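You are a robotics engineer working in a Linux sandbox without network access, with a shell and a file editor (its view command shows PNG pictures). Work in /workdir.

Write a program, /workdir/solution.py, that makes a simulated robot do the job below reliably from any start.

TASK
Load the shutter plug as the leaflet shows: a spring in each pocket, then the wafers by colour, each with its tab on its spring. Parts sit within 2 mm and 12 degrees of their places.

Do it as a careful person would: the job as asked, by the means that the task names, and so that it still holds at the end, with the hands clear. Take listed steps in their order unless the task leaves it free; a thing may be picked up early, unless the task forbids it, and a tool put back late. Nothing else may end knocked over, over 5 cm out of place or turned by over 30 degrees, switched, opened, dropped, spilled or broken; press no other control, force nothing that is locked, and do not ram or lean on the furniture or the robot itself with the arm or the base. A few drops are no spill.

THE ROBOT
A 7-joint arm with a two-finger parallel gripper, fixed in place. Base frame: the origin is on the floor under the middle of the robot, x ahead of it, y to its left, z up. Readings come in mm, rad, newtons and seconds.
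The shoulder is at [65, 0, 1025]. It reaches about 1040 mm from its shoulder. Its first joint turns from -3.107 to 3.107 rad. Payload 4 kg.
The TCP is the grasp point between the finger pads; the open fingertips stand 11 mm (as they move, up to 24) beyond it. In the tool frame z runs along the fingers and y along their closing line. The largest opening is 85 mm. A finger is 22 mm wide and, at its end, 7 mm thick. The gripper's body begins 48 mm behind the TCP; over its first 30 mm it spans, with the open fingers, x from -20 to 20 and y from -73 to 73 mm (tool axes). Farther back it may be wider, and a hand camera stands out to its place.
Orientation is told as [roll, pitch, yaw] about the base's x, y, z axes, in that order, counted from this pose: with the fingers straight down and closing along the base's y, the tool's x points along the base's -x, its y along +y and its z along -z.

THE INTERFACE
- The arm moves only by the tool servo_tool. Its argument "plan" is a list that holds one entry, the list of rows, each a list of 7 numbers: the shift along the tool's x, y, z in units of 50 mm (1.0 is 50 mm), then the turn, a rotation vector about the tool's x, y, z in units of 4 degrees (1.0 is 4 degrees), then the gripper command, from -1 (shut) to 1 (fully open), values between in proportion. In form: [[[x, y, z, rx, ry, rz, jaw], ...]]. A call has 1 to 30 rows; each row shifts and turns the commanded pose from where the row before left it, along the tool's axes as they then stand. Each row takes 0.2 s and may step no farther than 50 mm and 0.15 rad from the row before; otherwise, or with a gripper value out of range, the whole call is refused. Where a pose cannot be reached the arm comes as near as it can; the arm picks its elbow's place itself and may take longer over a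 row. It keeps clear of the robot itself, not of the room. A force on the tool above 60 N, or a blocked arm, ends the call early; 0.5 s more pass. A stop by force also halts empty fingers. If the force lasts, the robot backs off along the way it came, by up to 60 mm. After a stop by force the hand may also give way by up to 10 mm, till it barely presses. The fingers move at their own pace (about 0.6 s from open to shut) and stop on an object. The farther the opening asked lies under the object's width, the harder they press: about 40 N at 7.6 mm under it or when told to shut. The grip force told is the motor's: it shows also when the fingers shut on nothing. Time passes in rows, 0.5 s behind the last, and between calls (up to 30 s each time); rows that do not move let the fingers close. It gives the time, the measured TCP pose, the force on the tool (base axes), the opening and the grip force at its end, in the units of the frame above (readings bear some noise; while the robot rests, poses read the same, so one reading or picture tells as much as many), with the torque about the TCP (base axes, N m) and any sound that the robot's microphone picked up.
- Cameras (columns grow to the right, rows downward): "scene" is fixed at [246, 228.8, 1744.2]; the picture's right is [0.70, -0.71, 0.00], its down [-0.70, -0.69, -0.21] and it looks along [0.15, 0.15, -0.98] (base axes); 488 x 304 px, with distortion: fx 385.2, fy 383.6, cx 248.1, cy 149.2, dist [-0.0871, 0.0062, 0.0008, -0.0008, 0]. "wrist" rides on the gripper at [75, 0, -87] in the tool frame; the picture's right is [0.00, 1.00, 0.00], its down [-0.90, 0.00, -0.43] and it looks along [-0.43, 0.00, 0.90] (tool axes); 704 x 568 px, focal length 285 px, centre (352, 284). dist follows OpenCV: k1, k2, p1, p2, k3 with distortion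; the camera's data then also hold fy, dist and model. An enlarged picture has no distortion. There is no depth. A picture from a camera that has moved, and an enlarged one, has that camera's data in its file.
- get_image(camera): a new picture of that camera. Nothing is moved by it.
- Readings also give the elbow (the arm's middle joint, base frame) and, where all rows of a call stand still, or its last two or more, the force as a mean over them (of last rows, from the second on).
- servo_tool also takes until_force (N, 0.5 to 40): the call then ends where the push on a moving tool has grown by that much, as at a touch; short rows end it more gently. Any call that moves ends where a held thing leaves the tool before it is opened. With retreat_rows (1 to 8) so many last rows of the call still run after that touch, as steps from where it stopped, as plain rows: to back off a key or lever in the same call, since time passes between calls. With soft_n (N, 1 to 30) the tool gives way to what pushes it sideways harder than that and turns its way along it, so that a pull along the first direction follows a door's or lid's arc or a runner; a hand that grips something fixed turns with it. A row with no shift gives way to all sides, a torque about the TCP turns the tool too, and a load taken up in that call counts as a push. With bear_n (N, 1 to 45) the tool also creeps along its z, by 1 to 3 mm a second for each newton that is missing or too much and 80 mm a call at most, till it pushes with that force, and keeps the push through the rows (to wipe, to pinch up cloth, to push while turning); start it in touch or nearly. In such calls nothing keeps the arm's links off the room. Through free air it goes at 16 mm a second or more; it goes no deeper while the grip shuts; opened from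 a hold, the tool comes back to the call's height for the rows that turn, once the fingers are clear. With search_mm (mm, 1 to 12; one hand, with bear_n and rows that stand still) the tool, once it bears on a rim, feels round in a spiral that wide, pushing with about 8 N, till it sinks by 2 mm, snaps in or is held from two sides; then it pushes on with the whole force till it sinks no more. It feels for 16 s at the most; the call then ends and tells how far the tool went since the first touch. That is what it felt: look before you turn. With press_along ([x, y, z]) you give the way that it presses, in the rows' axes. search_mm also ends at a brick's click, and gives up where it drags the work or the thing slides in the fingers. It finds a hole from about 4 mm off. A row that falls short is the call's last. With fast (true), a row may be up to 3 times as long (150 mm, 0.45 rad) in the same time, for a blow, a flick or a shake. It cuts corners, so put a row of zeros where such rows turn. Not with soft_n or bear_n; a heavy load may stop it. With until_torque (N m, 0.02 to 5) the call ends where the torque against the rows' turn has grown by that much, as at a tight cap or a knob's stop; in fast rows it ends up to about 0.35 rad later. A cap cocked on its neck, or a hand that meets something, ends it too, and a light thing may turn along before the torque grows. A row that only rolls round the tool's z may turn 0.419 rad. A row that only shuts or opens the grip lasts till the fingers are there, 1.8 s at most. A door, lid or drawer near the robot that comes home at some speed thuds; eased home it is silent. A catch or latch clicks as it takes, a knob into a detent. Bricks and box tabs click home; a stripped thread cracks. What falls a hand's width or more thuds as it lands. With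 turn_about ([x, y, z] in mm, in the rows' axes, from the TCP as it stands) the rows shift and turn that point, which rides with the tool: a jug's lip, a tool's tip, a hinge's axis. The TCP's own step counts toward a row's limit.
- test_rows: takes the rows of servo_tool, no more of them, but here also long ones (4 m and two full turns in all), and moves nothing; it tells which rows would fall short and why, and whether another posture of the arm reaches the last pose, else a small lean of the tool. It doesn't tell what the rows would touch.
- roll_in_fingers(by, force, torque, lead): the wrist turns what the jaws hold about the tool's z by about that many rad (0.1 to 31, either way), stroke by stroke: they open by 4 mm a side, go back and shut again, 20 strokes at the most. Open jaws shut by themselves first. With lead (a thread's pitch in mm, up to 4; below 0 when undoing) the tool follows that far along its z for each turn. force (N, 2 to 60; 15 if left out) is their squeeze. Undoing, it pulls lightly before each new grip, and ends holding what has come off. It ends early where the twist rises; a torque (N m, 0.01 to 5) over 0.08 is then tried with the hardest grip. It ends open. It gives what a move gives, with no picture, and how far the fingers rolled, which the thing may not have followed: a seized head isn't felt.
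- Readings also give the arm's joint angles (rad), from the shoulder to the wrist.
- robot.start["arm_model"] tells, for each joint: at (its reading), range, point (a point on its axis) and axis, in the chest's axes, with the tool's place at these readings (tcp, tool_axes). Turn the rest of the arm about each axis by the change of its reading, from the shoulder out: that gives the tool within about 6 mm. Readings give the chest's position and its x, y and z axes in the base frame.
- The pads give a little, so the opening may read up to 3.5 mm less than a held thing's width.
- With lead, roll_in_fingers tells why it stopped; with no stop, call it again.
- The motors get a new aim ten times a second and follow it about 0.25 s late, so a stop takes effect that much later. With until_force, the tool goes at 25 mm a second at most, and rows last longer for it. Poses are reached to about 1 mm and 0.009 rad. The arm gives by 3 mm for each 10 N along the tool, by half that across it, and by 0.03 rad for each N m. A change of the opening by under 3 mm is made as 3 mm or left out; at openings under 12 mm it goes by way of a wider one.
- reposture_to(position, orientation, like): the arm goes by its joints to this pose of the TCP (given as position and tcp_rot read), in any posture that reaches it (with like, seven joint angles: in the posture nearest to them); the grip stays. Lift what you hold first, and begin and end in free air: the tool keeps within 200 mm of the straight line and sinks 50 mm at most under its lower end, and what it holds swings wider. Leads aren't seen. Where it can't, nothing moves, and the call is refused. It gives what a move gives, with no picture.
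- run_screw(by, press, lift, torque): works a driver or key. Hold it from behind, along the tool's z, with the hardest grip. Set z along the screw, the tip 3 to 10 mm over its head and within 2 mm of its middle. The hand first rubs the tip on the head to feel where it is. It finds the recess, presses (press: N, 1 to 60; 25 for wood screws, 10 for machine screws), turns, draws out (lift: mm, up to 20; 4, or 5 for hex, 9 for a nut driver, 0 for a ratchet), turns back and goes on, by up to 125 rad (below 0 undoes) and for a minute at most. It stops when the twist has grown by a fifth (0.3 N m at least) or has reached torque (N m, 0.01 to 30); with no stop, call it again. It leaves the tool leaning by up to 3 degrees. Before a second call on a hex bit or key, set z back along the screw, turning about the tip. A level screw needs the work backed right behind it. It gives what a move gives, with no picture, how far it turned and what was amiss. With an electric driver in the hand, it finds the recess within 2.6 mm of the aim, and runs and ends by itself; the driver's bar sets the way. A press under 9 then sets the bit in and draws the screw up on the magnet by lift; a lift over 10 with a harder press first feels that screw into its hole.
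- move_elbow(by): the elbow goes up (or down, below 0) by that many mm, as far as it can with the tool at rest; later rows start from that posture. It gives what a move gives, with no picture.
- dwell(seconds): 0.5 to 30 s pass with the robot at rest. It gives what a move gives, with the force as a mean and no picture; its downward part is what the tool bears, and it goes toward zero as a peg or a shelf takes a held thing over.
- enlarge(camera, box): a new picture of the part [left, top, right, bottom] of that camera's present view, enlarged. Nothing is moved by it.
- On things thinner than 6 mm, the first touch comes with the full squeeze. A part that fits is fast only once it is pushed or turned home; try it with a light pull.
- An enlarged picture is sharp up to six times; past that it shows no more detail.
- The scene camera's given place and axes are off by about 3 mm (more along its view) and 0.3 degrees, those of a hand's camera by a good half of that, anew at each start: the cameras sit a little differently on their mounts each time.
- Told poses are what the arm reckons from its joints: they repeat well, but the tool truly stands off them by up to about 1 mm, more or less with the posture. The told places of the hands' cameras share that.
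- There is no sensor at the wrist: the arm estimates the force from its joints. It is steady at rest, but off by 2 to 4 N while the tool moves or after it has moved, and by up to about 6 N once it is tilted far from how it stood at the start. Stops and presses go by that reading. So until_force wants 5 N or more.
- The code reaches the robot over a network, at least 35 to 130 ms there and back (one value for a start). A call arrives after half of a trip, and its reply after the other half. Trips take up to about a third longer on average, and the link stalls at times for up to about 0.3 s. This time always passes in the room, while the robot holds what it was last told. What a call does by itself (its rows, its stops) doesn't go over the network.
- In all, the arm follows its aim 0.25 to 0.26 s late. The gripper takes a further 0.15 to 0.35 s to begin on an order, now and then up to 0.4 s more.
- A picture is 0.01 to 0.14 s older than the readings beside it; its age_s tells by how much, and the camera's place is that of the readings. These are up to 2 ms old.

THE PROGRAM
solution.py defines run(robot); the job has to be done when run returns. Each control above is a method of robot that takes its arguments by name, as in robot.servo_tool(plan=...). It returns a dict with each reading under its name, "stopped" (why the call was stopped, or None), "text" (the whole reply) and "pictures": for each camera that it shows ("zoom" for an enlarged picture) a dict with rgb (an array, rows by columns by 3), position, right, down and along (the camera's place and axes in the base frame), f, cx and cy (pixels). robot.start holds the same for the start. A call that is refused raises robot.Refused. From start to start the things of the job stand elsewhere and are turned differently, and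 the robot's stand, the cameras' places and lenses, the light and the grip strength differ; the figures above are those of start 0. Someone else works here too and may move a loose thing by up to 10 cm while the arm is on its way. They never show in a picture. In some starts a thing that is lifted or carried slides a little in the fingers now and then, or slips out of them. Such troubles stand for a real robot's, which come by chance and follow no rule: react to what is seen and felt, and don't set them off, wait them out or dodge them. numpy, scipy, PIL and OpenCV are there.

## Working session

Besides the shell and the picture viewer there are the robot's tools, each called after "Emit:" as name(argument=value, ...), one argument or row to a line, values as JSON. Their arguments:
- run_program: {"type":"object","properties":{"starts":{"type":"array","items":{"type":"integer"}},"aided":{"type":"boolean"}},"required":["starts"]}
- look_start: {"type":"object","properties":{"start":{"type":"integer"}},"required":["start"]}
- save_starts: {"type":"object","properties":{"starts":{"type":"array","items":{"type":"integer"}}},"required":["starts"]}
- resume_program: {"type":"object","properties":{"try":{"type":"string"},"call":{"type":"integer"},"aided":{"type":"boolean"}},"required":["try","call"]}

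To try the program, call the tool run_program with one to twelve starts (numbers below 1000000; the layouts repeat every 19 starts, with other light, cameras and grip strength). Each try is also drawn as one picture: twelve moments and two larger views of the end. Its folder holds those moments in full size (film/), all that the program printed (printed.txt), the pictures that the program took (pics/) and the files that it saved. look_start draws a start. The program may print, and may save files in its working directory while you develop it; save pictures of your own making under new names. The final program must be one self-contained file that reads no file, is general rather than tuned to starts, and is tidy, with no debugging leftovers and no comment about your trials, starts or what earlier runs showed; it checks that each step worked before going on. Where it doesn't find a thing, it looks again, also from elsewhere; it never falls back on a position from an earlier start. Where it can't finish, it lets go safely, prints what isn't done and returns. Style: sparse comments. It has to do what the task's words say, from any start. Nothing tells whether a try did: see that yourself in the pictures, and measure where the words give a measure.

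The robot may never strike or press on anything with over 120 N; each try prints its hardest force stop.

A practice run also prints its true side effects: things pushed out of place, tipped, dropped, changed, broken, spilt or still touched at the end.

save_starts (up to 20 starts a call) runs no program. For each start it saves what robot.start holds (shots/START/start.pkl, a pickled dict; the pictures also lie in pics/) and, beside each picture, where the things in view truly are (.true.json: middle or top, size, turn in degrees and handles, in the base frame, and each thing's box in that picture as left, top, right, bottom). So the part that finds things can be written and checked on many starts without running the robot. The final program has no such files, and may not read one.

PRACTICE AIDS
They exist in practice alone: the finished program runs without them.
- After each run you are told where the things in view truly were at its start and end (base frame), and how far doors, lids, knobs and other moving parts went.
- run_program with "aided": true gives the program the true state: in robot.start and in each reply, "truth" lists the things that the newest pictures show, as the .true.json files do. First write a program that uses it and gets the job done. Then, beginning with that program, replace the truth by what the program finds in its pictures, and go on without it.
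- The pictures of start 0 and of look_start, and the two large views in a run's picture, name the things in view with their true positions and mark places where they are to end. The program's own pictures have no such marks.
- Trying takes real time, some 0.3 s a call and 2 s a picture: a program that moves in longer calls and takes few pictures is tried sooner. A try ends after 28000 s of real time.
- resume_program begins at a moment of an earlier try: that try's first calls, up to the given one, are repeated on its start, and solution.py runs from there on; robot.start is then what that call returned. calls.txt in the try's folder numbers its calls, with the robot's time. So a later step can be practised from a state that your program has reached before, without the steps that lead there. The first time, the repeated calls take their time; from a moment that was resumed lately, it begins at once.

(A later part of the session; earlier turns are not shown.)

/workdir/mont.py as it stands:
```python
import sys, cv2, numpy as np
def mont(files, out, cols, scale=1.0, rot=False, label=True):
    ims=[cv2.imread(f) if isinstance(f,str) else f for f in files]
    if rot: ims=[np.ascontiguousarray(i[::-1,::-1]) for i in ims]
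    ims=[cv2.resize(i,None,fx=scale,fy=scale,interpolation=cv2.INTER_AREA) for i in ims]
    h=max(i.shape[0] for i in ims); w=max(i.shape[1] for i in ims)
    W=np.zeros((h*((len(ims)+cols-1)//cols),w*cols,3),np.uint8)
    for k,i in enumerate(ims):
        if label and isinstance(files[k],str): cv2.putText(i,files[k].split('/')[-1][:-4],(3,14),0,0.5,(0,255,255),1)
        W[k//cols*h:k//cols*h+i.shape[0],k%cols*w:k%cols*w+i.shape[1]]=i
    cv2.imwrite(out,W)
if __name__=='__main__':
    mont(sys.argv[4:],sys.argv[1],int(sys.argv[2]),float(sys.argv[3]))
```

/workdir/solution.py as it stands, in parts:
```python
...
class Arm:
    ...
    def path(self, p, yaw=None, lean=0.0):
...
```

View /tmp/m.png

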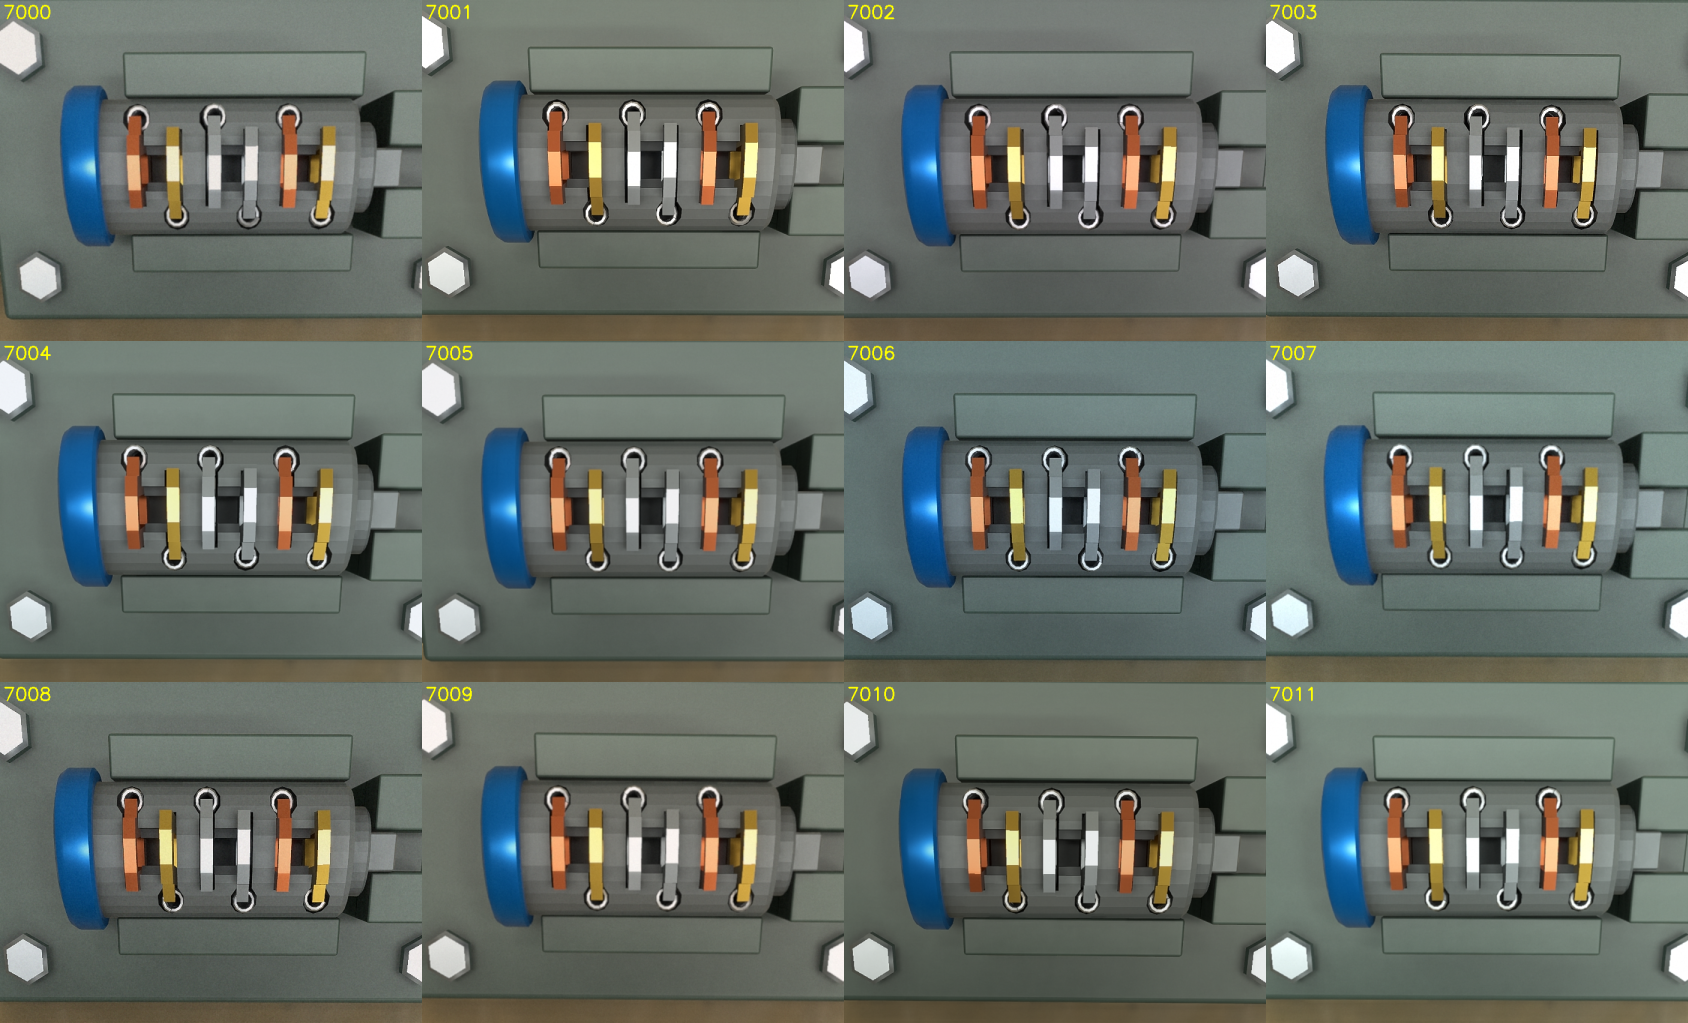

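View /workdir/runs/088_start7009/film.png

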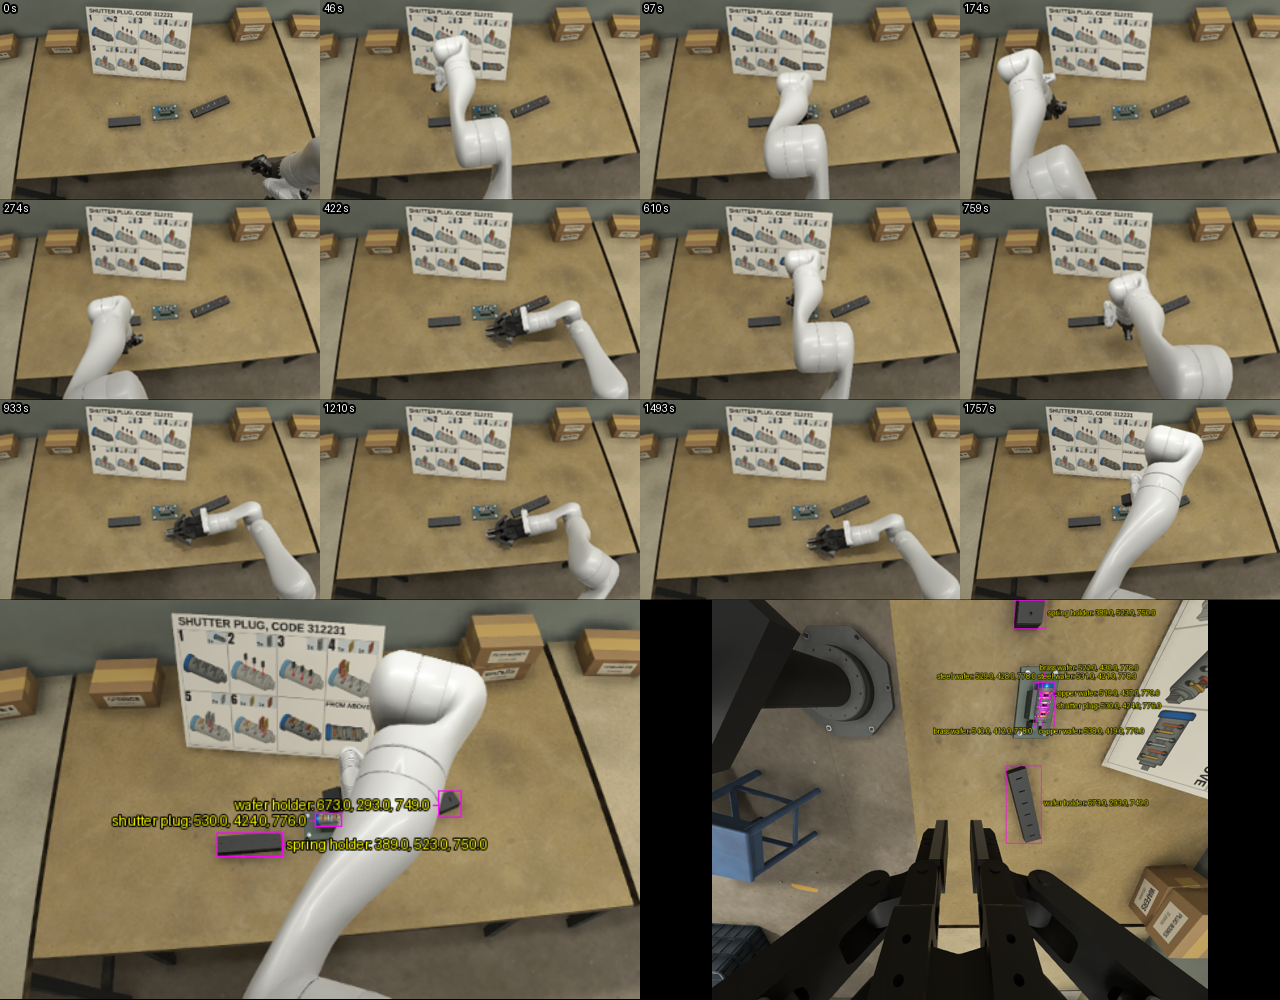

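Emit:
run_program(
  starts=[8012,8013,8014,8015,8016,8017,8018,8019,8020,8021,8022,8023],
)

```text
start 8012: the program ran to its end; ended at 689 s after 417 calls; force stops 0; side effects: none; picture: runs/089_start8012/film.png
truly, at the start (base frame, mm): steel wafer middle [572.0, 236.0, 763.0], turned -76.0 degrees; spring holder middle [283.0, 488.0, 750.0], turned -45.0 degrees; shutter plug middle [424.0, 389.0, 776.0], turned -45.0 degrees
truly, at the end (base frame, mm): wafer spring middle [411.0, 391.0, 778.0], turned 65.0 degrees; copper wafer middle [432.0, 383.0, 778.0], turned -45.0 degrees; wafer spring middle [436.0, 388.0, 778.0], turned 80.0 degrees; brass wafer middle [434.0, 377.0, 778.0], turned 137.0 degrees; wafer spring middle [430.0, 372.0, 778.0], turned -53.0 degrees; steel wafer middle [425.0, 386.0, 778.0], turned 135.0 degrees; wafer spring middle [427.0, 397.0, 778.0], turned 173.0 degrees; steel wafer middle [422.0, 392.0, 778.0], turned -45.0 degrees; wafer spring middle [421.0, 381.0, 778.0], turned -179.0 degrees; copper wafer middle [413.0, 401.0, 778.0], turned -45.0 degrees; wafer spring middle [418.0, 406.0, 778.0], turned -9.0 degrees; brass wafer middle [416.0, 395.0, 778.0], turned 135.0 degrees; shutter plug middle [424.0, 389.0, 776.0], turned -45.0 degrees; wafer holder middle [567.0, 249.0, 749.0], turned -76.0 degrees; spring holder middle [283.0, 488.0, 750.0], turned -45.0 degrees; leaflet middle [611.0, 517.0, 873.0], turned -48.0 degrees
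Done: six springs and six wafers are in.

start 8013: the program ran to its end; ended at 812 s after 484 calls; force stops 0; side effects: none; picture: runs/089_start8013/film.png
truly, at the start (base frame, mm): spring holder middle [319.0, 456.0, 750.0], turned -45.0 degrees; shutter plug middle [460.0, 354.0, 776.0], turned -45.0 degrees; wafer holder middle [440.0, 221.0, 749.0], turned -29.0 degrees
truly, at the end (base frame, mm): wafer spring middle [456.0, 346.0, 778.0], turned -151.0 degrees; copper wafer middle [467.0, 348.0, 778.0], turned -44.0 degrees; wafer spring middle [465.0, 337.0, 778.0], turned -63.0 degrees; brass wafer middle [469.0, 342.0, 778.0], turned 134.0 degrees; wafer spring middle [471.0, 353.0, 778.0], turned -89.0 degrees; steel wafer middle [460.0, 351.0, 778.0], turned 135.0 degrees; wafer spring middle [446.0, 355.0, 778.0], turned 29.0 degrees; steel wafer middle [458.0, 357.0, 778.0], turned -45.0 degrees; wafer spring middle [462.0, 362.0, 778.0], turned 150.0 degrees; copper wafer middle [448.0, 366.0, 778.0], turned -45.0 degrees; wafer spring middle [453.0, 371.0, 778.0], turned -115.0 degrees; brass wafer middle [451.0, 360.0, 778.0], turned 135.0 degrees; wafer holder middle [440.0, 221.0, 749.0], turned -29.0 degrees; shutter plug middle [459.0, 354.0, 776.0], turned -45.0 degrees; spring holder middle [319.0, 456.0, 750.0], turned -45.0 degrees; leaflet middle [584.0, 556.0, 873.0], turned -43.0 degrees
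Done: six springs and six wafers are in.

start 8014: the program ran to its end; ended at 712 s after 423 calls; force stops 0; side effects: none; picture: runs/089_start8014/film.png
truly, at the start (base frame, mm): copper wafer middle [494.0, 129.0, 763.0], turned -31.0 degrees; brass wafer middle [398.0, 187.0, 763.0], turned -31.0 degrees; steel wafer middle [446.0, 158.0, 763.0], turned -31.0 degrees; steel wafer middle [422.0, 173.0, 763.0], turned -31.0 degrees; copper wafer middle [470.0, 144.0, 763.0], turned -31.0 degrees; brass wafer middle [374.0, 202.0, 763.0], turned -31.0 degrees; shutter plug middle [460.0, 354.0, 776.0], turned -45.0 degrees; spring holder middle [318.0, 453.0, 750.0], turned -45.0 degrees; wafer holder middle [433.0, 164.0, 749.0], turned -31.0 degrees; leaflet middle [551.0, 513.0, 873.0], turned -48.0 degrees
truly, at the end (base frame, mm): wafer spring middle [471.0, 353.0, 778.0], turned -113.0 degrees; copper wafer middle [467.0, 348.0, 778.0], turned -45.0 degrees; wafer spring middle [462.0, 362.0, 778.0], turned -150.0 degrees; brass wafer middle [469.0, 342.0, 778.0], turned 135.0 degrees; wafer spring middle [453.0, 371.0, 778.0], turned 41.0 degrees; steel wafer middle [460.0, 351.0, 778.0], turned 135.0 degrees; wafer spring middle [456.0, 346.0, 778.0], turned 133.0 degrees; steel wafer middle [457.0, 358.0, 778.0], turned -45.0 degrees; wafer spring middle [465.0, 337.0, 778.0], turned -92.0 degrees; copper wafer middle [448.0, 367.0, 778.0], turned -45.0 degrees; wafer spring middle [446.0, 356.0, 778.0], turned 164.0 degrees; brass wafer middle [451.0, 360.0, 778.0], turned 135.0 degrees; wafer holder middle [432.0, 164.0, 749.0], turned -31.0 degrees; shutter plug middle [459.0, 354.0, 776.0], turned -45.0 degrees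; leaflet middle [551.0, 513.0, 873.0], turned -48.0 degrees; spring holder middle [318.0, 453.0, 750.0], turned -45.0 degrees
Done: six springs and six wafers are in.

start 8015: the program ran to its end; ended at 902 s after 548 calls; force stops 0; side effects: none; picture: runs/089_start8015/film.png
truly, at the start (base frame, mm): wafer spring middle [291.0, 619.0, 746.0], turned 119.0 degrees; copper wafer middle [715.0, 322.0, 763.0], turned -43.0 degrees; wafer spring middle [268.0, 589.0, 746.0], turned 127.0 degrees; brass wafer middle [634.0, 398.0, 763.0], turned -43.0 degrees; steel wafer middle [674.0, 360.0, 763.0], turned -43.0 degrees; steel wafer middle [654.0, 379.0, 763.0], turned -43.0 degrees; copper wafer middle [695.0, 341.0, 763.0], turned -43.0 degrees; brass wafer middle [613.0, 417.0, 763.0], turned -43.0 degrees; spring holder middle [309.0, 372.0, 750.0], turned -41.0 degrees; shutter plug middle [460.0, 424.0, 776.0], turned -45.0 degrees; wafer holder middle [663.0, 369.0, 749.0], turned -43.0 degrees
truly, at the end (base frame, mm): wafer spring middle [472.0, 423.0, 778.0], turned 120.0 degrees; copper wafer middle [449.0, 437.0, 778.0], turned -45.0 degrees; wafer spring middle [447.0, 425.0, 778.0], turned 117.0 degrees; brass wafer middle [470.0, 412.0, 778.0], turned 135.0 degrees; wafer spring middle [456.0, 417.0, 778.0], turned 95.0 degrees; steel wafer middle [461.0, 421.0, 778.0], turned 135.0 degrees; wafer spring middle [463.0, 432.0, 778.0], turned -72.0 degrees; steel wafer middle [458.0, 427.0, 778.0], turned -45.0 degrees; wafer spring middle [454.0, 441.0, 778.0], turned 139.0 degrees; copper wafer middle [467.0, 418.0, 779.0], turned -45.0 degrees; wafer spring middle [466.0, 407.0, 778.0], turned -119.0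 degrees; brass wafer middle [452.0, 430.0, 778.0], turned 135.0 degrees; shutter plug middle [460.0, 424.0, 776.0], turned -45.0 degrees; spring holder middle [309.0, 372.0, 750.0], turned -41.0 degrees; wafer holder middle [665.0, 368.0, 749.0], turned -43.0 degrees
Trying again: the fingers do not hold the part
Done: six springs and six wafers are in.

start 8016: the program ran to its end; ended at 716 s after 418 calls; force stops 0; side effects: none; picture: runs/089_start8016/film.png
truly, at the start (base frame, mm): brass wafer middle [635.0, 313.0, 763.0], turned -26.0 degrees; steel wafer middle [685.0, 288.0, 763.0], turned -26.0 degrees; steel wafer middle [660.0, 300.0, 763.0], turned -26.0 degrees; copper wafer middle [711.0, 276.0, 763.0], turned -26.0 degrees; brass wafer middle [610.0, 325.0, 763.0], turned -26.0 degrees; spring holder middle [389.0, 523.0, 750.0], turned -45.0 degrees; shutter plug middle [530.0, 424.0, 776.0], turned -45.0 degrees
truly, at the end (base frame, mm): wafer spring middle [527.0, 416.0, 778.0], turned 78.0 degrees; copper wafer middle [538.0, 418.0, 778.0], turned -45.0 degrees; wafer spring middle [518.0, 425.0, 778.0], turned 153.0 degrees; brass wafer middle [541.0, 412.0, 778.0], turned 135.0 degrees; wafer spring middle [543.0, 423.0, 778.0], turned 16.0 degrees; steel wafer middle [532.0, 421.0, 779.0], turned 135.0 degrees; wafer spring middle [524.0, 441.0, 778.0], turned 132.0 degrees; steel wafer middle [529.0, 428.0, 778.0], turned -45.0 degrees; wafer spring middle [536.0, 407.0, 778.0], turned -124.0 degrees; copper wafer middle [520.0, 437.0, 778.0], turned -45.0 degrees; wafer spring middle [534.0, 432.0, 778.0], turned -155.0 degrees; brass wafer middle [523.0, 430.0, 778.0], turned 135.0 degrees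; shutter plug middle [531.0, 424.0, 776.0], turned -45.0 degrees; wafer holder middle [672.0, 293.0, 749.0], turned -26.0 degrees; spring holder middle [389.0, 523.0, 750.0], turned -45.0 degrees
Done: six springs and six wafers are in.

start 8017: the program ran to its end; ended at 764 s after 458 calls; force stops 0; side effects: none; picture: runs/089_start8017/film.png
truly, at the start (base frame, mm): copper wafer middle [569.0, 274.0, 763.0], turned -28.0 degrees; brass wafer middle [470.0, 327.0, 763.0], turned -28.0 degrees; copper wafer middle [544.0, 287.0, 763.0], turned -28.0 degrees; brass wafer middle [445.0, 340.0, 763.0], turned -28.0 degrees; wafer holder middle [506.0, 306.0, 749.0], turned -28.0 degrees; shutter plug middle [460.0, 495.0, 776.0], turned -45.0 degrees
truly, at the end (base frame, mm): wafer spring middle [464.0, 480.0, 778.0], turned -115.0 degrees; copper wafer middle [466.0, 491.0, 778.0], turned -45.0 degrees; wafer spring middle [445.0, 498.0, 778.0], turned 156.0 degrees; brass wafer middle [468.0, 484.0, 778.0], turned 134.0 degrees; wafer spring middle [470.0, 495.0, 778.0], turned 147.0 degrees; steel wafer middle [459.0, 493.0, 778.0], turned 135.0 degrees; wafer spring middle [461.0, 504.0, 778.0], turned -158.0 degrees; steel wafer middle [456.0, 500.0, 778.0], turned -44.0 degrees; wafer spring middle [452.0, 514.0, 778.0], turned 122.0 degrees; copper wafer middle [447.0, 509.0, 778.0], turned -45.0 degrees; wafer spring middle [454.0, 489.0, 778.0], turned -29.0 degrees; brass wafer middle [450.0, 502.0, 778.0], turned 135.0 degrees; shutter plug middle [458.0, 496.0, 776.0], turned -45.0 degrees; wafer holder middle [506.0, 306.0, 749.0], turned -28.0 degrees; spring holder middle [318.0, 594.0, 750.0], turned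 -45.0 degrees; leaflet middle [706.0, 607.0, 873.0], turned -58.0 degrees
Done: six springs and six wafers are in.

start 8018: the program ran to its end; ended at 772 s after 467 calls; force stops 0; side effects: none; picture: runs/089_start8018/film.png
truly, at the start (base frame, mm): copper wafer middle [648.0, 185.0, 763.0], turned -56.0 degrees; wafer spring middle [334.0, 623.0, 746.0], turned 161.0 degrees; brass wafer middle [585.0, 278.0, 763.0], turned -56.0 degrees; wafer spring middle [354.0, 578.0, 746.0], turned -155.0 degrees; steel wafer middle [617.0, 232.0, 763.0], turned -56.0 degrees; wafer spring middle [333.0, 544.0, 746.0], turned -178.0 degrees; steel wafer middle [601.0, 255.0, 763.0], turned -56.0 degrees; copper wafer middle [632.0, 209.0, 763.0], turned -56.0 degrees; brass wafer middle [570.0, 302.0, 763.0], turned -56.0 degrees; shutter plug middle [460.0, 424.0, 776.0], turned -45.0 degrees; wafer holder middle [608.0, 243.0, 749.0], turned -56.0 degrees; leaflet middle [679.0, 510.0, 873.0], turned -48.0 degrees; spring holder middle [318.0, 523.0, 750.0], turned -45.0 degrees
truly, at the end (base frame, mm): wafer spring middle [464.0, 409.0, 778.0], turned -92.0 degrees; copper wafer middle [466.0, 420.0, 778.0], turned -45.0 degrees; wafer spring middle [455.0, 418.0, 778.0], turned 180.0 degrees; brass wafer middle [469.0, 413.0, 779.0], turned 134.0 degrees; wafer spring middle [445.0, 427.0, 778.0], turned -150.0 degrees; steel wafer middle [459.0, 423.0, 778.0], turned 136.0 degrees; wafer spring middle [461.0, 434.0, 778.0], turned 91.0 degrees; steel wafer middle [457.0, 429.0, 778.0], turned -45.0 degrees; wafer spring middle [470.0, 425.0, 778.0], turned -61.0 degrees; copper wafer middle [447.0, 438.0, 778.0], turned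 -45.0 degrees; wafer spring middle [452.0, 443.0, 778.0], turned 135.0 degrees; brass wafer middle [450.0, 432.0, 778.0], turned 135.0 degrees; shutter plug middle [458.0, 425.0, 776.0], turned -45.0 degrees; wafer holder middle [607.0, 243.0, 749.0], turned -56.0 degrees; spring holder middle [318.0, 523.0, 750.0], turned -45.0 degrees; leaflet middle [679.0, 510.0, 873.0], turned -48.0 degrees
Done: six springs and six wafers are in.

start 8019: the program ran to its end; ended at 1124 s after 650 calls; force stops 0; side effects: none; picture: runs/089_start8019/film.png
truly, at the start (base frame, mm): wafer spring middle [228.0, 544.0, 746.0], turned -117.0 degrees; wafer spring middle [227.0, 479.0, 746.0], turned 126.0 degrees; brass wafer middle [478.0, 305.0, 763.0], turned -65.0 degrees; wafer holder middle [507.0, 241.0, 749.0], turned -65.0 degrees; shutter plug middle [460.0, 424.0, 776.0], turned -45.0 degrees
truly, at the end (base frame, mm): wafer spring middle [463.0, 432.0, 778.0], turned -122.0 degrees; copper wafer middle [467.0, 418.0, 778.0], turned -45.0 degrees; wafer spring middle [472.0, 423.0, 778.0], turned 118.0 degrees; brass wafer middle [470.0, 412.0, 778.0], turned 136.0 degrees; wafer spring middle [465.0, 407.0, 778.0], turned -29.0 degrees; steel wafer middle [461.0, 421.0, 778.0], turned 135.0 degrees; wafer spring middle [457.0, 416.0, 778.0], turned -101.0 degrees; steel wafer middle [458.0, 427.0, 778.0], turned -45.0 degrees; wafer spring middle [454.0, 441.0, 778.0], turned 177.0 degrees; copper wafer middle [449.0, 437.0, 778.0], turned -45.0 degrees; wafer spring middle [447.0, 425.0, 778.0], turned -92.0 degrees; brass wafer middle [452.0, 430.0, 778.0], turned 135.0 degrees; wafer holder middle [507.0, 241.0, 749.0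], turned -65.0 degrees; shutter plug middle [460.0, 424.0, 776.0], turned -45.0 degrees; spring holder middle [318.0, 523.0, 750.0], turned -45.0 degrees; leaflet middle [656.0, 551.0, 873.0], turned -28.0 degrees
Trying again: stopped in row 1: the held thing left the tool; the commanded pose is now the measured one
Trying again: stopped in row 8: the held thing left the tool; the commanded pose is now the measured one
Trying again: stopped in row 14: the held thing left the tool; the commanded pose is now the measured one
Trying again: stopped in row 9: the held thing left the tool; the commanded pose is now the measured one
Done: six springs and six wafers are in.

start 8020: the program ran to its end; ended at 661 s after 405 calls; force stops 0; side effects: none; picture: runs/089_start8020/film.png
truly, at the start (base frame, mm): copper wafer middle [683.0, 270.0, 763.0], turned -68.0 degrees; brass wafer middle [642.0, 374.0, 763.0], turned -68.0 degrees; steel wafer middle [662.0, 322.0, 763.0], turned -68.0 degrees; steel wafer middle [652.0, 348.0, 763.0], turned -68.0 degrees; copper wafer middle [673.0, 296.0, 763.0], turned -68.0 degrees; spring holder middle [354.0, 559.0, 750.0], turned -45.0 degrees; shutter plug middle [495.0, 460.0, 776.0], turned -45.0 degrees
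truly, at the end (base frame, mm): wafer spring middle [507.0, 459.0, 778.0], turned 136.0 degrees; copper wafer middle [502.0, 454.0, 778.0], turned -46.0 degrees; wafer spring middle [482.0, 461.0, 778.0], turned -162.0 degrees; brass wafer middle [505.0, 447.0, 779.0], turned 135.0 degrees; wafer spring middle [501.0, 442.0, 778.0], turned 0.0 degrees; steel wafer middle [496.0, 457.0, 779.0], turned 135.0 degrees; wafer spring middle [498.0, 468.0, 778.0], turned -114.0 degrees; steel wafer middle [493.0, 463.0, 778.0], turned -45.0 degrees; wafer spring middle [488.0, 477.0, 778.0], turned -166.0 degrees; copper wafer middle [484.0, 472.0, 778.0], turned -45.0 degrees; wafer spring middle [491.0, 452.0, 778.0], turned 52.0 degrees; brass wafer middle [487.0, 466.0, 778.0], turned 135.0 degrees; shutter plug middle [495.0, 460.0, 776.0], turned -45.0 degrees; wafer holder middle [656.0, 334.0, 749.0], turned -68.0 degrees; spring holder middle [354.0, 559.0, 750.0], turned -45.0 degrees
Done: six springs and six wafers are in.

start 8021: the program ran to its end; ended at 1334 s after 824 calls; force stops 0; side effects: none; picture: runs/089_start8021/film.png
truly, at the start (base frame, mm): copper wafer middle [599.0, 186.0, 763.0], turned -27.0 degrees; steel wafer middle [549.0, 212.0, 763.0], turned -27.0 degrees; wafer spring middle [378.0, 398.0, 746.0], turned 144.0 degrees; wafer spring middle [410.0, 373.0, 746.0], turned -41.0 degrees; copper wafer middle [574.0, 199.0, 763.0], turned -27.0 degrees; brass wafer middle [474.0, 249.0, 763.0], turned -27.0 degrees; wafer holder middle [536.0, 217.0, 749.0], turned -27.0 degrees
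truly, at the end (base frame, mm): wafer spring middle [512.0, 360.0, 778.0], turned -60.0 degrees; copper wafer middle [532.0, 354.0, 778.0], turned -45.0 degrees; wafer spring middle [528.0, 367.0, 778.0], turned -121.0 degrees; brass wafer middle [535.0, 347.0, 778.0], turned 134.0 degrees; wafer spring middle [518.0, 377.0, 778.0], turned 160.0 degrees; steel wafer middle [525.0, 357.0, 778.0], turned 135.0 degrees; wafer spring middle [530.0, 343.0, 778.0], turned -132.0 degrees; steel wafer middle [523.0, 363.0, 778.0], turned -45.0 degrees; wafer spring middle [521.0, 352.0, 778.0], turned -43.0 degrees; copper wafer middle [514.0, 372.0, 778.0], turned -45.0 degrees; wafer spring middle [537.0, 358.0, 778.0], turned -28.0 degrees; brass wafer middle [516.0, 365.0, 778.0], turned 135.0 degrees; wafer holder middle [535.0, 216.0, 749.0], turned -27.0 degrees; shutter plug middle [524.0, 359.0, 776.0], turned -45.0 degrees; spring holder middle [389.0, 453.0, 750.0], turned -45.0 degrees; leaflet middle [634.0, 573.0, 873.0], turned -52.0 degrees
Trying again: stopped in row 4: the held thing left the tool; the commanded pose is now the measured one
Trying again: stopped in row 5: the held thing left the tool; the commanded pose is now the measured one
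Trying again: stopped in row 29: the held thing left the tool; the commanded pose is now the measured one
Done: six springs and six wafers are in.

start 8022: the program ran to its end; ended at 710 s after 441 calls; force stops 0; side effects: none; picture: runs/089_start8022/film.png
truly, at the start (base frame, mm): spring holder middle [305.0, 450.0, 750.0], turned -47.0 degrees; shutter plug middle [460.0, 354.0, 776.0], turned -45.0 degrees
truly, at the end (base frame, mm): wafer spring middle [472.0, 353.0, 778.0], turned 120.0 degrees; copper wafer middle [468.0, 348.0, 778.0], turned -45.0 degrees; wafer spring middle [463.0, 361.0, 778.0], turned -152.0 degrees; brass wafer middle [470.0, 341.0, 779.0], turned 137.0 degrees; wafer spring middle [454.0, 370.0, 778.0], turned -122.0 degrees; steel wafer middle [461.0, 350.0, 778.0], turned 135.0 degrees; wafer spring middle [447.0, 355.0, 778.0], turned 136.0 degrees; steel wafer middle [458.0, 357.0, 778.0], turned -44.0 degrees; wafer spring middle [457.0, 346.0, 778.0], turned 93.0 degrees; copper wafer middle [449.0, 366.0, 778.0], turned -45.0 degrees; wafer spring middle [466.0, 337.0, 778.0], turned -87.0 degrees; brass wafer middle [452.0, 359.0, 778.0], turned 135.0 degrees; wafer holder middle [442.0, 195.0, 749.0], turned -44.0 degrees; shutter plug middle [460.0, 353.0, 776.0], turned -45.0 degrees; leaflet middle [559.0, 499.0, 873.0], turned -59.0 degrees; spring holder middle [305.0, 450.0, 750.0], turned -47.0 degrees
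Done: six springs and six wafers are in.

start 8023: the program ran to its end; ended at 923 s after 538 calls; force stops 0; side effects: none; picture: runs/089_start8023/film.png
truly, at the start (base frame, mm): copper wafer middle [696.0, 278.0, 763.0], turned -23.0 degrees; brass wafer middle [593.0, 322.0, 763.0], turned -23.0 degrees; steel wafer middle [645.0, 300.0, 763.0], turned -23.0 degrees; steel wafer middle [619.0, 311.0, 763.0], turned -23.0 degrees; copper wafer middle [671.0, 289.0, 763.0], turned -23.0 degrees; brass wafer middle [568.0, 333.0, 763.0], turned -23.0 degrees; spring holder middle [424.0, 559.0, 750.0], turned -45.0 degrees; shutter plug middle [566.0, 460.0, 776.0], turned -45.0 degrees
truly, at the end (base frame, mm): wafer spring middle [569.0, 467.0, 778.0], turned -12.0 degrees; copper wafer middle [573.0, 454.0, 778.0], turned -45.0 degrees; wafer spring middle [571.0, 443.0, 778.0], turned 60.0 degrees; brass wafer middle [576.0, 447.0, 778.0], turned 135.0 degrees; wafer spring middle [578.0, 459.0, 778.0], turned 30.0 degrees; steel wafer middle [567.0, 456.0, 779.0], turned 135.0 degrees; wafer spring middle [562.0, 452.0, 778.0], turned 134.0 degrees; steel wafer middle [564.0, 463.0, 778.0], turned -45.0 degrees; wafer spring middle [559.0, 477.0, 778.0], turned 33.0 degrees; copper wafer middle [555.0, 472.0, 778.0], turned -45.0 degrees; wafer spring middle [553.0, 461.0, 778.0], turned 60.0 degrees; brass wafer middle [558.0, 465.0, 778.0], turned 135.0 degrees; shutter plug middle [566.0, 459.0, 776.0], turned -45.0 degrees; wafer holder middle [632.0, 304.0, 749.0], turned -23.0 degrees; spring holder middle [424.0, 559.0, 750.0], turned -45.0 degrees
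Trying again: stopped in row 3: the held thing left the tool; the commanded pose is now the measured one
Done: six springs and six wafers are in.
```

```bash
cd /workdir && cat > /tmp/ends.txt <<'E'
8012 424 389 | 411 391;436 388;430 372;427 397;421 381;418 406 | c 432 383 -45;b 434 377 137;s 425 386 135;s 422 392 -45;c 413 401 -45;b 416 395 135
8013 459 354 | 456 346;465 337;471 353;446 355;462 362;453 371 | c 467 348 -44;b 469 342 134;s 460 351 135;s 458 357 -45;c 448 366 -45;b 451 360 135
8014 459 354 | 471 353;462 362;453 371;456 346;465 337;446 356 | c 467 348 -45;b 469 342 135;s 460 351 135;s 457 358 -45;c 448 367 -45;b 451 360 135
8015 460 424 | 472 423;447 425;456 417;463 432;454 441;466 407 | c 449 437 -45;b 470 412 135;s 461 421 135;s 458 427 -45;c 467 418 -45;b 452 430 135
8016 531 424 | 527 416;518 425;543 423;524 441;536 407;534 432 | c 538 418 -45;b 541 412 135;s 532 421 135;s 529 428 -45;c 520 437 -45;b 523 430 135
8017 458 496 | 464 480;445 498;470 495;461 504;452 514;454 489 | c 466 491 -45;b 468 484 134;s 459 493 135;s 456 500 -44;c 447 509 -45;b 450 502 135
8018 458 425 | 464 409;455 418;445 427;461 434;470 425;452 443 | c 466 420 -45;b 469 413 134;s 459 423 136;s 457 429 -45;c 447 438 -45;b 450 432 135
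8019 460 424 | 463 432;472 423;465 407;457 416;454 441;447 425 | c 467 418 -45;b 470 412 136;s 461 421 135;s 458 427 -45;c 449 437 -45;b 452 430 135
8020 495 460 | 507 459;482 461;501 442;498 468;488 477;491 452 | c 502 454 -46;b 505 447 135;s 496 457 135;s 493 463 -45;c 484 472 -45;b 487 466 135
8021 524 359 | 512 360;528 367;518 377;530 343;521 352;537 358 | c 532 354 -45;b 535 347 134;s 525 357 135;s 523 363 -45;c 514 372 -45;b 516 365 135
8022 460 353 | 472 353;463 361;454 370;447 355;457 346;466 337 | c 468 348 -45;b 470 341 137;s 461 350 135;s 458 357 -44;c 449 366 -45;b 452 359 135
8023 566 459 | 569 467;571 443;578 459;562 452;559 477;553 461 | c 573 454 -45;b 576 447 135;s 567 456 135;s 564 463 -45;c 555 472 -45;b 558 465 135
E
python3 - <<'E'
import numpy as np
c=np.sqrt(.5); R=np.array([[c,c],[-c,c]])
for l in open('/tmp/ends.txt'):
    h,s,w=l.split('|'); n,*p=h.split(); p=np.array(p,float)
    S=sorted(((np.array(x.split(),float)-p)@R).tolist() for x in s.split(';'))
    W=sorted((((np.array(x.split()[1:3],float)-p)@R).tolist(),x.split()[0],float(x.split()[3])) for x in w.split(';'))
    sd=lambda k:1-2*(k%2)
    es=max(np.hypot(q[0]-(k-2.5)*6.5,q[1]-7.8*sd(k)) for k,q in enumerate(S))
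    ew=max(np.hypot(q[0][0]-(k-2.5)*6.5,q[0][1]-1.4*sd(k)) for k,q in enumerate(W))
    ea=max(abs(q[2]-(-45 if k%2==0 else 135)) for k,q in enumerate(W))
    print(n,''.join(q[1] for q in W),round(es,1),round(ew,1),ea)
import sys,glob; sys.path.insert(0,'/workdir')
import mont,cv2
ims=[]
for n in range(8012,8024):
    f=sorted(glob.glob(f'/workdir/runs/089_start{n}/pics/*zoom*.png'),key=lambda f:int(f.split('/')[-1].split('_')[0]))[-2]
    i=cv2.imread(f); cv2.putText(i,str(n),(5,30),0,1,(0,255,255),2); ims.append(i)
mont.mont(ims,'/tmp/m.png',4,0.6)
E
cat runs/08[89]_*/printed.txt | sed 's/stopped in row [0-9]*: //' | sort | uniq -c; grep -l "held thing left" runs/08[89]_*/printed.txt | wc -l; grep -l "do not hold" runs/08[89]_*/printed.txt | wc -l; cmp solution.py runs/089_start8012/solution.py && cmp solution.py final_088.py && echo same
```

```text
8012 cbsscb 0.9 0.7 2.0
8013 cbsscb 0.7 0.7 1.0
8014 cbsscb 0.9 1.0 0.0
8015 cbsscb 1.1 0.9 0.0
8016 cbsscb 1.0 1.0 0.0
8017 cbsscb 1.1 1.0 1.0
8018 cbsscb 1.4 1.3 1.0
8019 cbsscb 1.0 0.9 1.0
8020 cbsscb 1.0 0.9 1.0
8021 cbsscb 1.0 1.3 1.0
8022 cbsscb 1.4 1.0 2.0
8023 cbsscb 1.4 1.3 0.0
     24 Done: six springs and six wafers are in.
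      3 Trying again: the fingers do not hold the part
     30 Trying again: the held thing left the tool; the commanded pose is now the measured one
10
3
same
```

View /tmp/m.png

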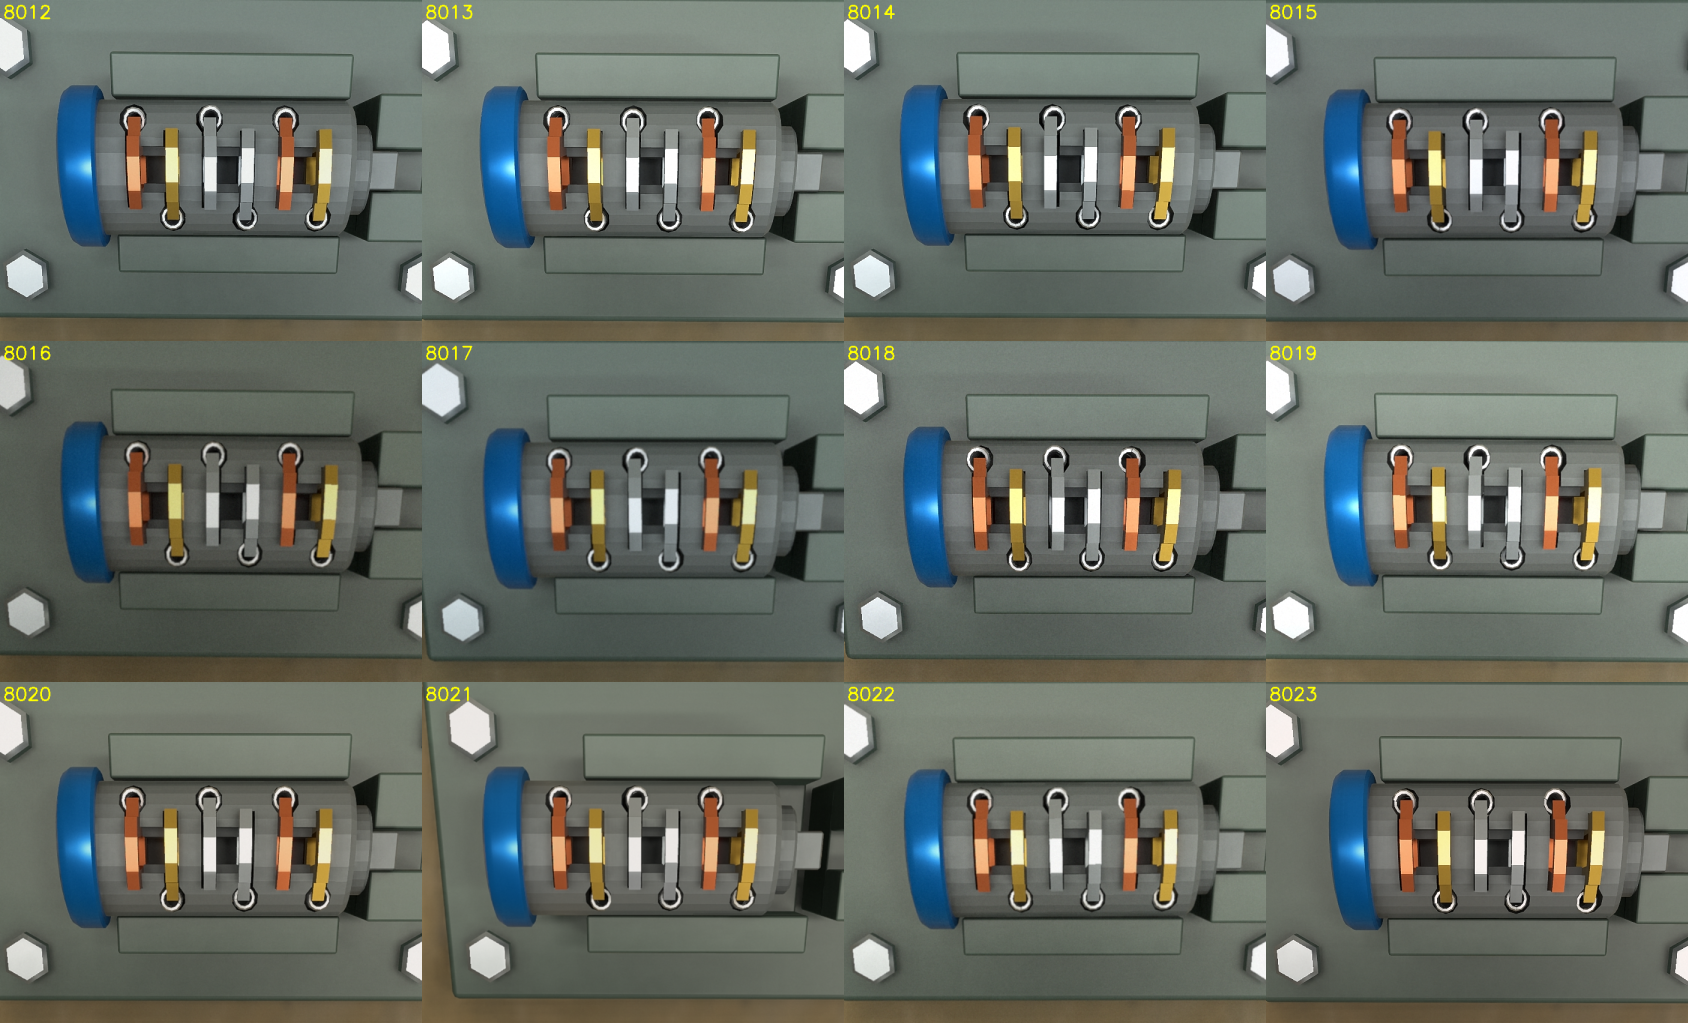

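```bash
cd /workdir && ls runs/089_start8021/pics/*.png | wc -l; cat /tmp/sheet.py; cat fin.py; python3 /tmp/sheet.py runs/089_start8021 0 400 14
```

```text
124
import sys,glob,re
from PIL import Image, ImageDraw
d=sys.argv[1]; a,b=int(sys.argv[2]),int(sys.argv[3]); cols=int(sys.argv[4]) if len(sys.argv)>4 else 5
fs=sorted(glob.glob(d+'/pics/*.png'),key=lambda f:int(re.search(r'(\d+)_\w+\.png',f).group(1)))
fs=[f for f in fs if a<=int(re.search(r'(\d+)_\w+\.png',f).group(1))<=b]
w=1800//cols; h=int(w*568/704)
W=Image.new('RGB',(w*cols,h*((len(fs)+cols-1)//cols)))
for i,f in enumerate(fs):
    im=Image.open(f).resize((w,h)); ImageDraw.Draw(im).text((3,3),f.split('/')[-1],fill='red'); W.paste(im,(w*(i%cols),h*(i//cols)))
W.save('/tmp/m.png'); print([f.split('/')[-1] for f in fs])
from off import *
import json
TOLD=np.array([75.,0,-87.])
def pic(d,n):
    f=glob.glob(f'{d}/pics/{n:03d}_*.png')[0]; c=json.load(open(f[:-4]+'.json')); c['rgb']=cv2.imread(f)[...,::-1]; return c
def mount_of(d):
    return find_mount(pic(d,4))
def FV(d,n,mount):
    c=pic(d,n); axes=np.transpose([c['right'],c['down'],c['along']]); R=axes@CAM_AXES.T
    v=View(c,np.array(c['position'])+R@(mount-TOLD),axes); v.R=R; return v
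['000_scene.png', '000_wrist.png', '001_wrist.png', '002_scene.png', '007_zoom.png', '011_wrist.png', '012_zoom.png', '017_zoom.png', '019_zoom.png', '022_wrist.png', '024_zoom.png', '027_zoom.png', '029_zoom.png', '045_zoom.png', '060_zoom.png', '063_zoom.png', '079_zoom.png', '092_zoom.png', '095_zoom.png', '110_zoom.png', '122_zoom.png', '125_zoom.png', '127_zoom.png', '142_zoom.png', '153_zoom.png', '156_zoom.png', '158_zoom.png', '160_zoom.png', '174_zoom.png', '185_zoom.png', '187_zoom.png', '200_zoom.png', '203_zoom.png', '205_zoom.png', '207_wrist.png', '209_zoom.png', '242_zoom.png', '269_zoom.png', '283_zoom.png', '296_zoom.png', '299_zoom.png', '301_zoom.png', '303_zoom.png', '305_wrist.png', '307_zoom.png', '309_zoom.png', '311_zoom.png', '313_zoom.png', '315_zoom.png', '319_zoom.png', '330_zoom.png', '353_zoom.png', '356_zoom.png', '359_zoom.png', '370_zoom.png', '394_zoom.png', '396_zoom.png', '399_zoom.png']
```

View /tmp/m.png

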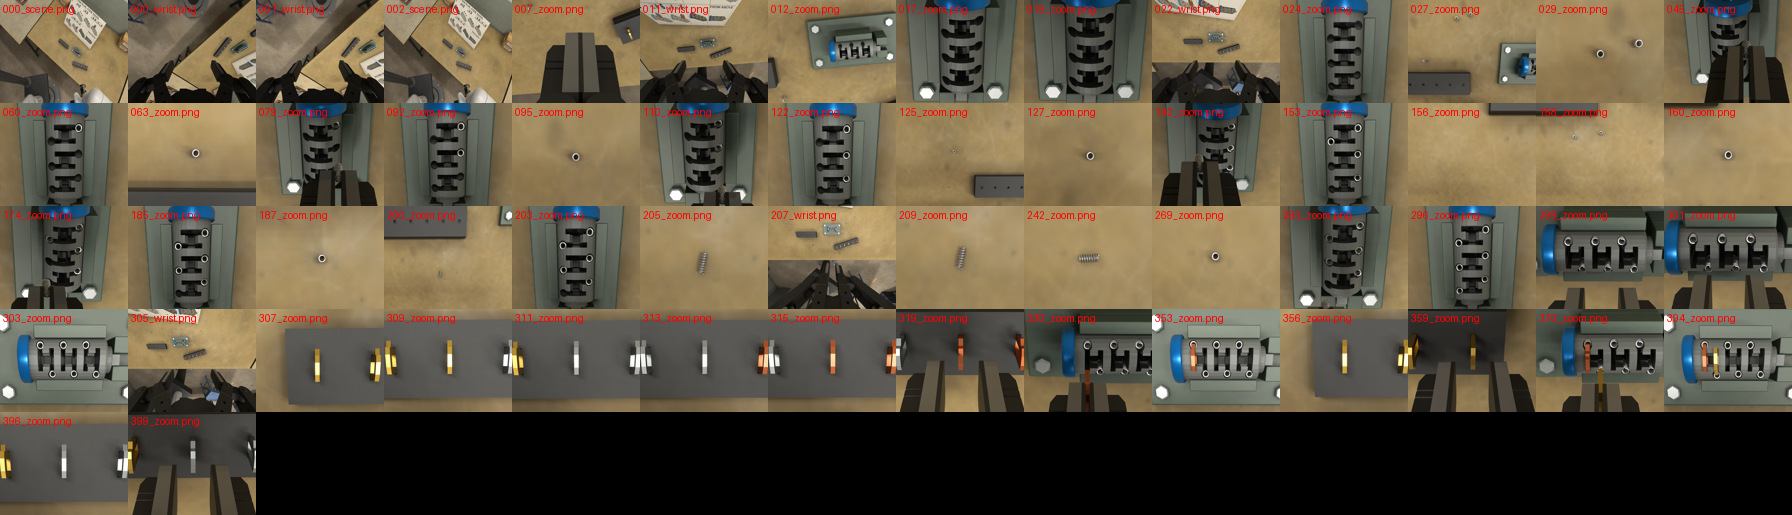

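```bash
cd /workdir && python3 /tmp/sheet.py runs/089_start8021 400 900 9 >/dev/null
```

```text
(no output)
```

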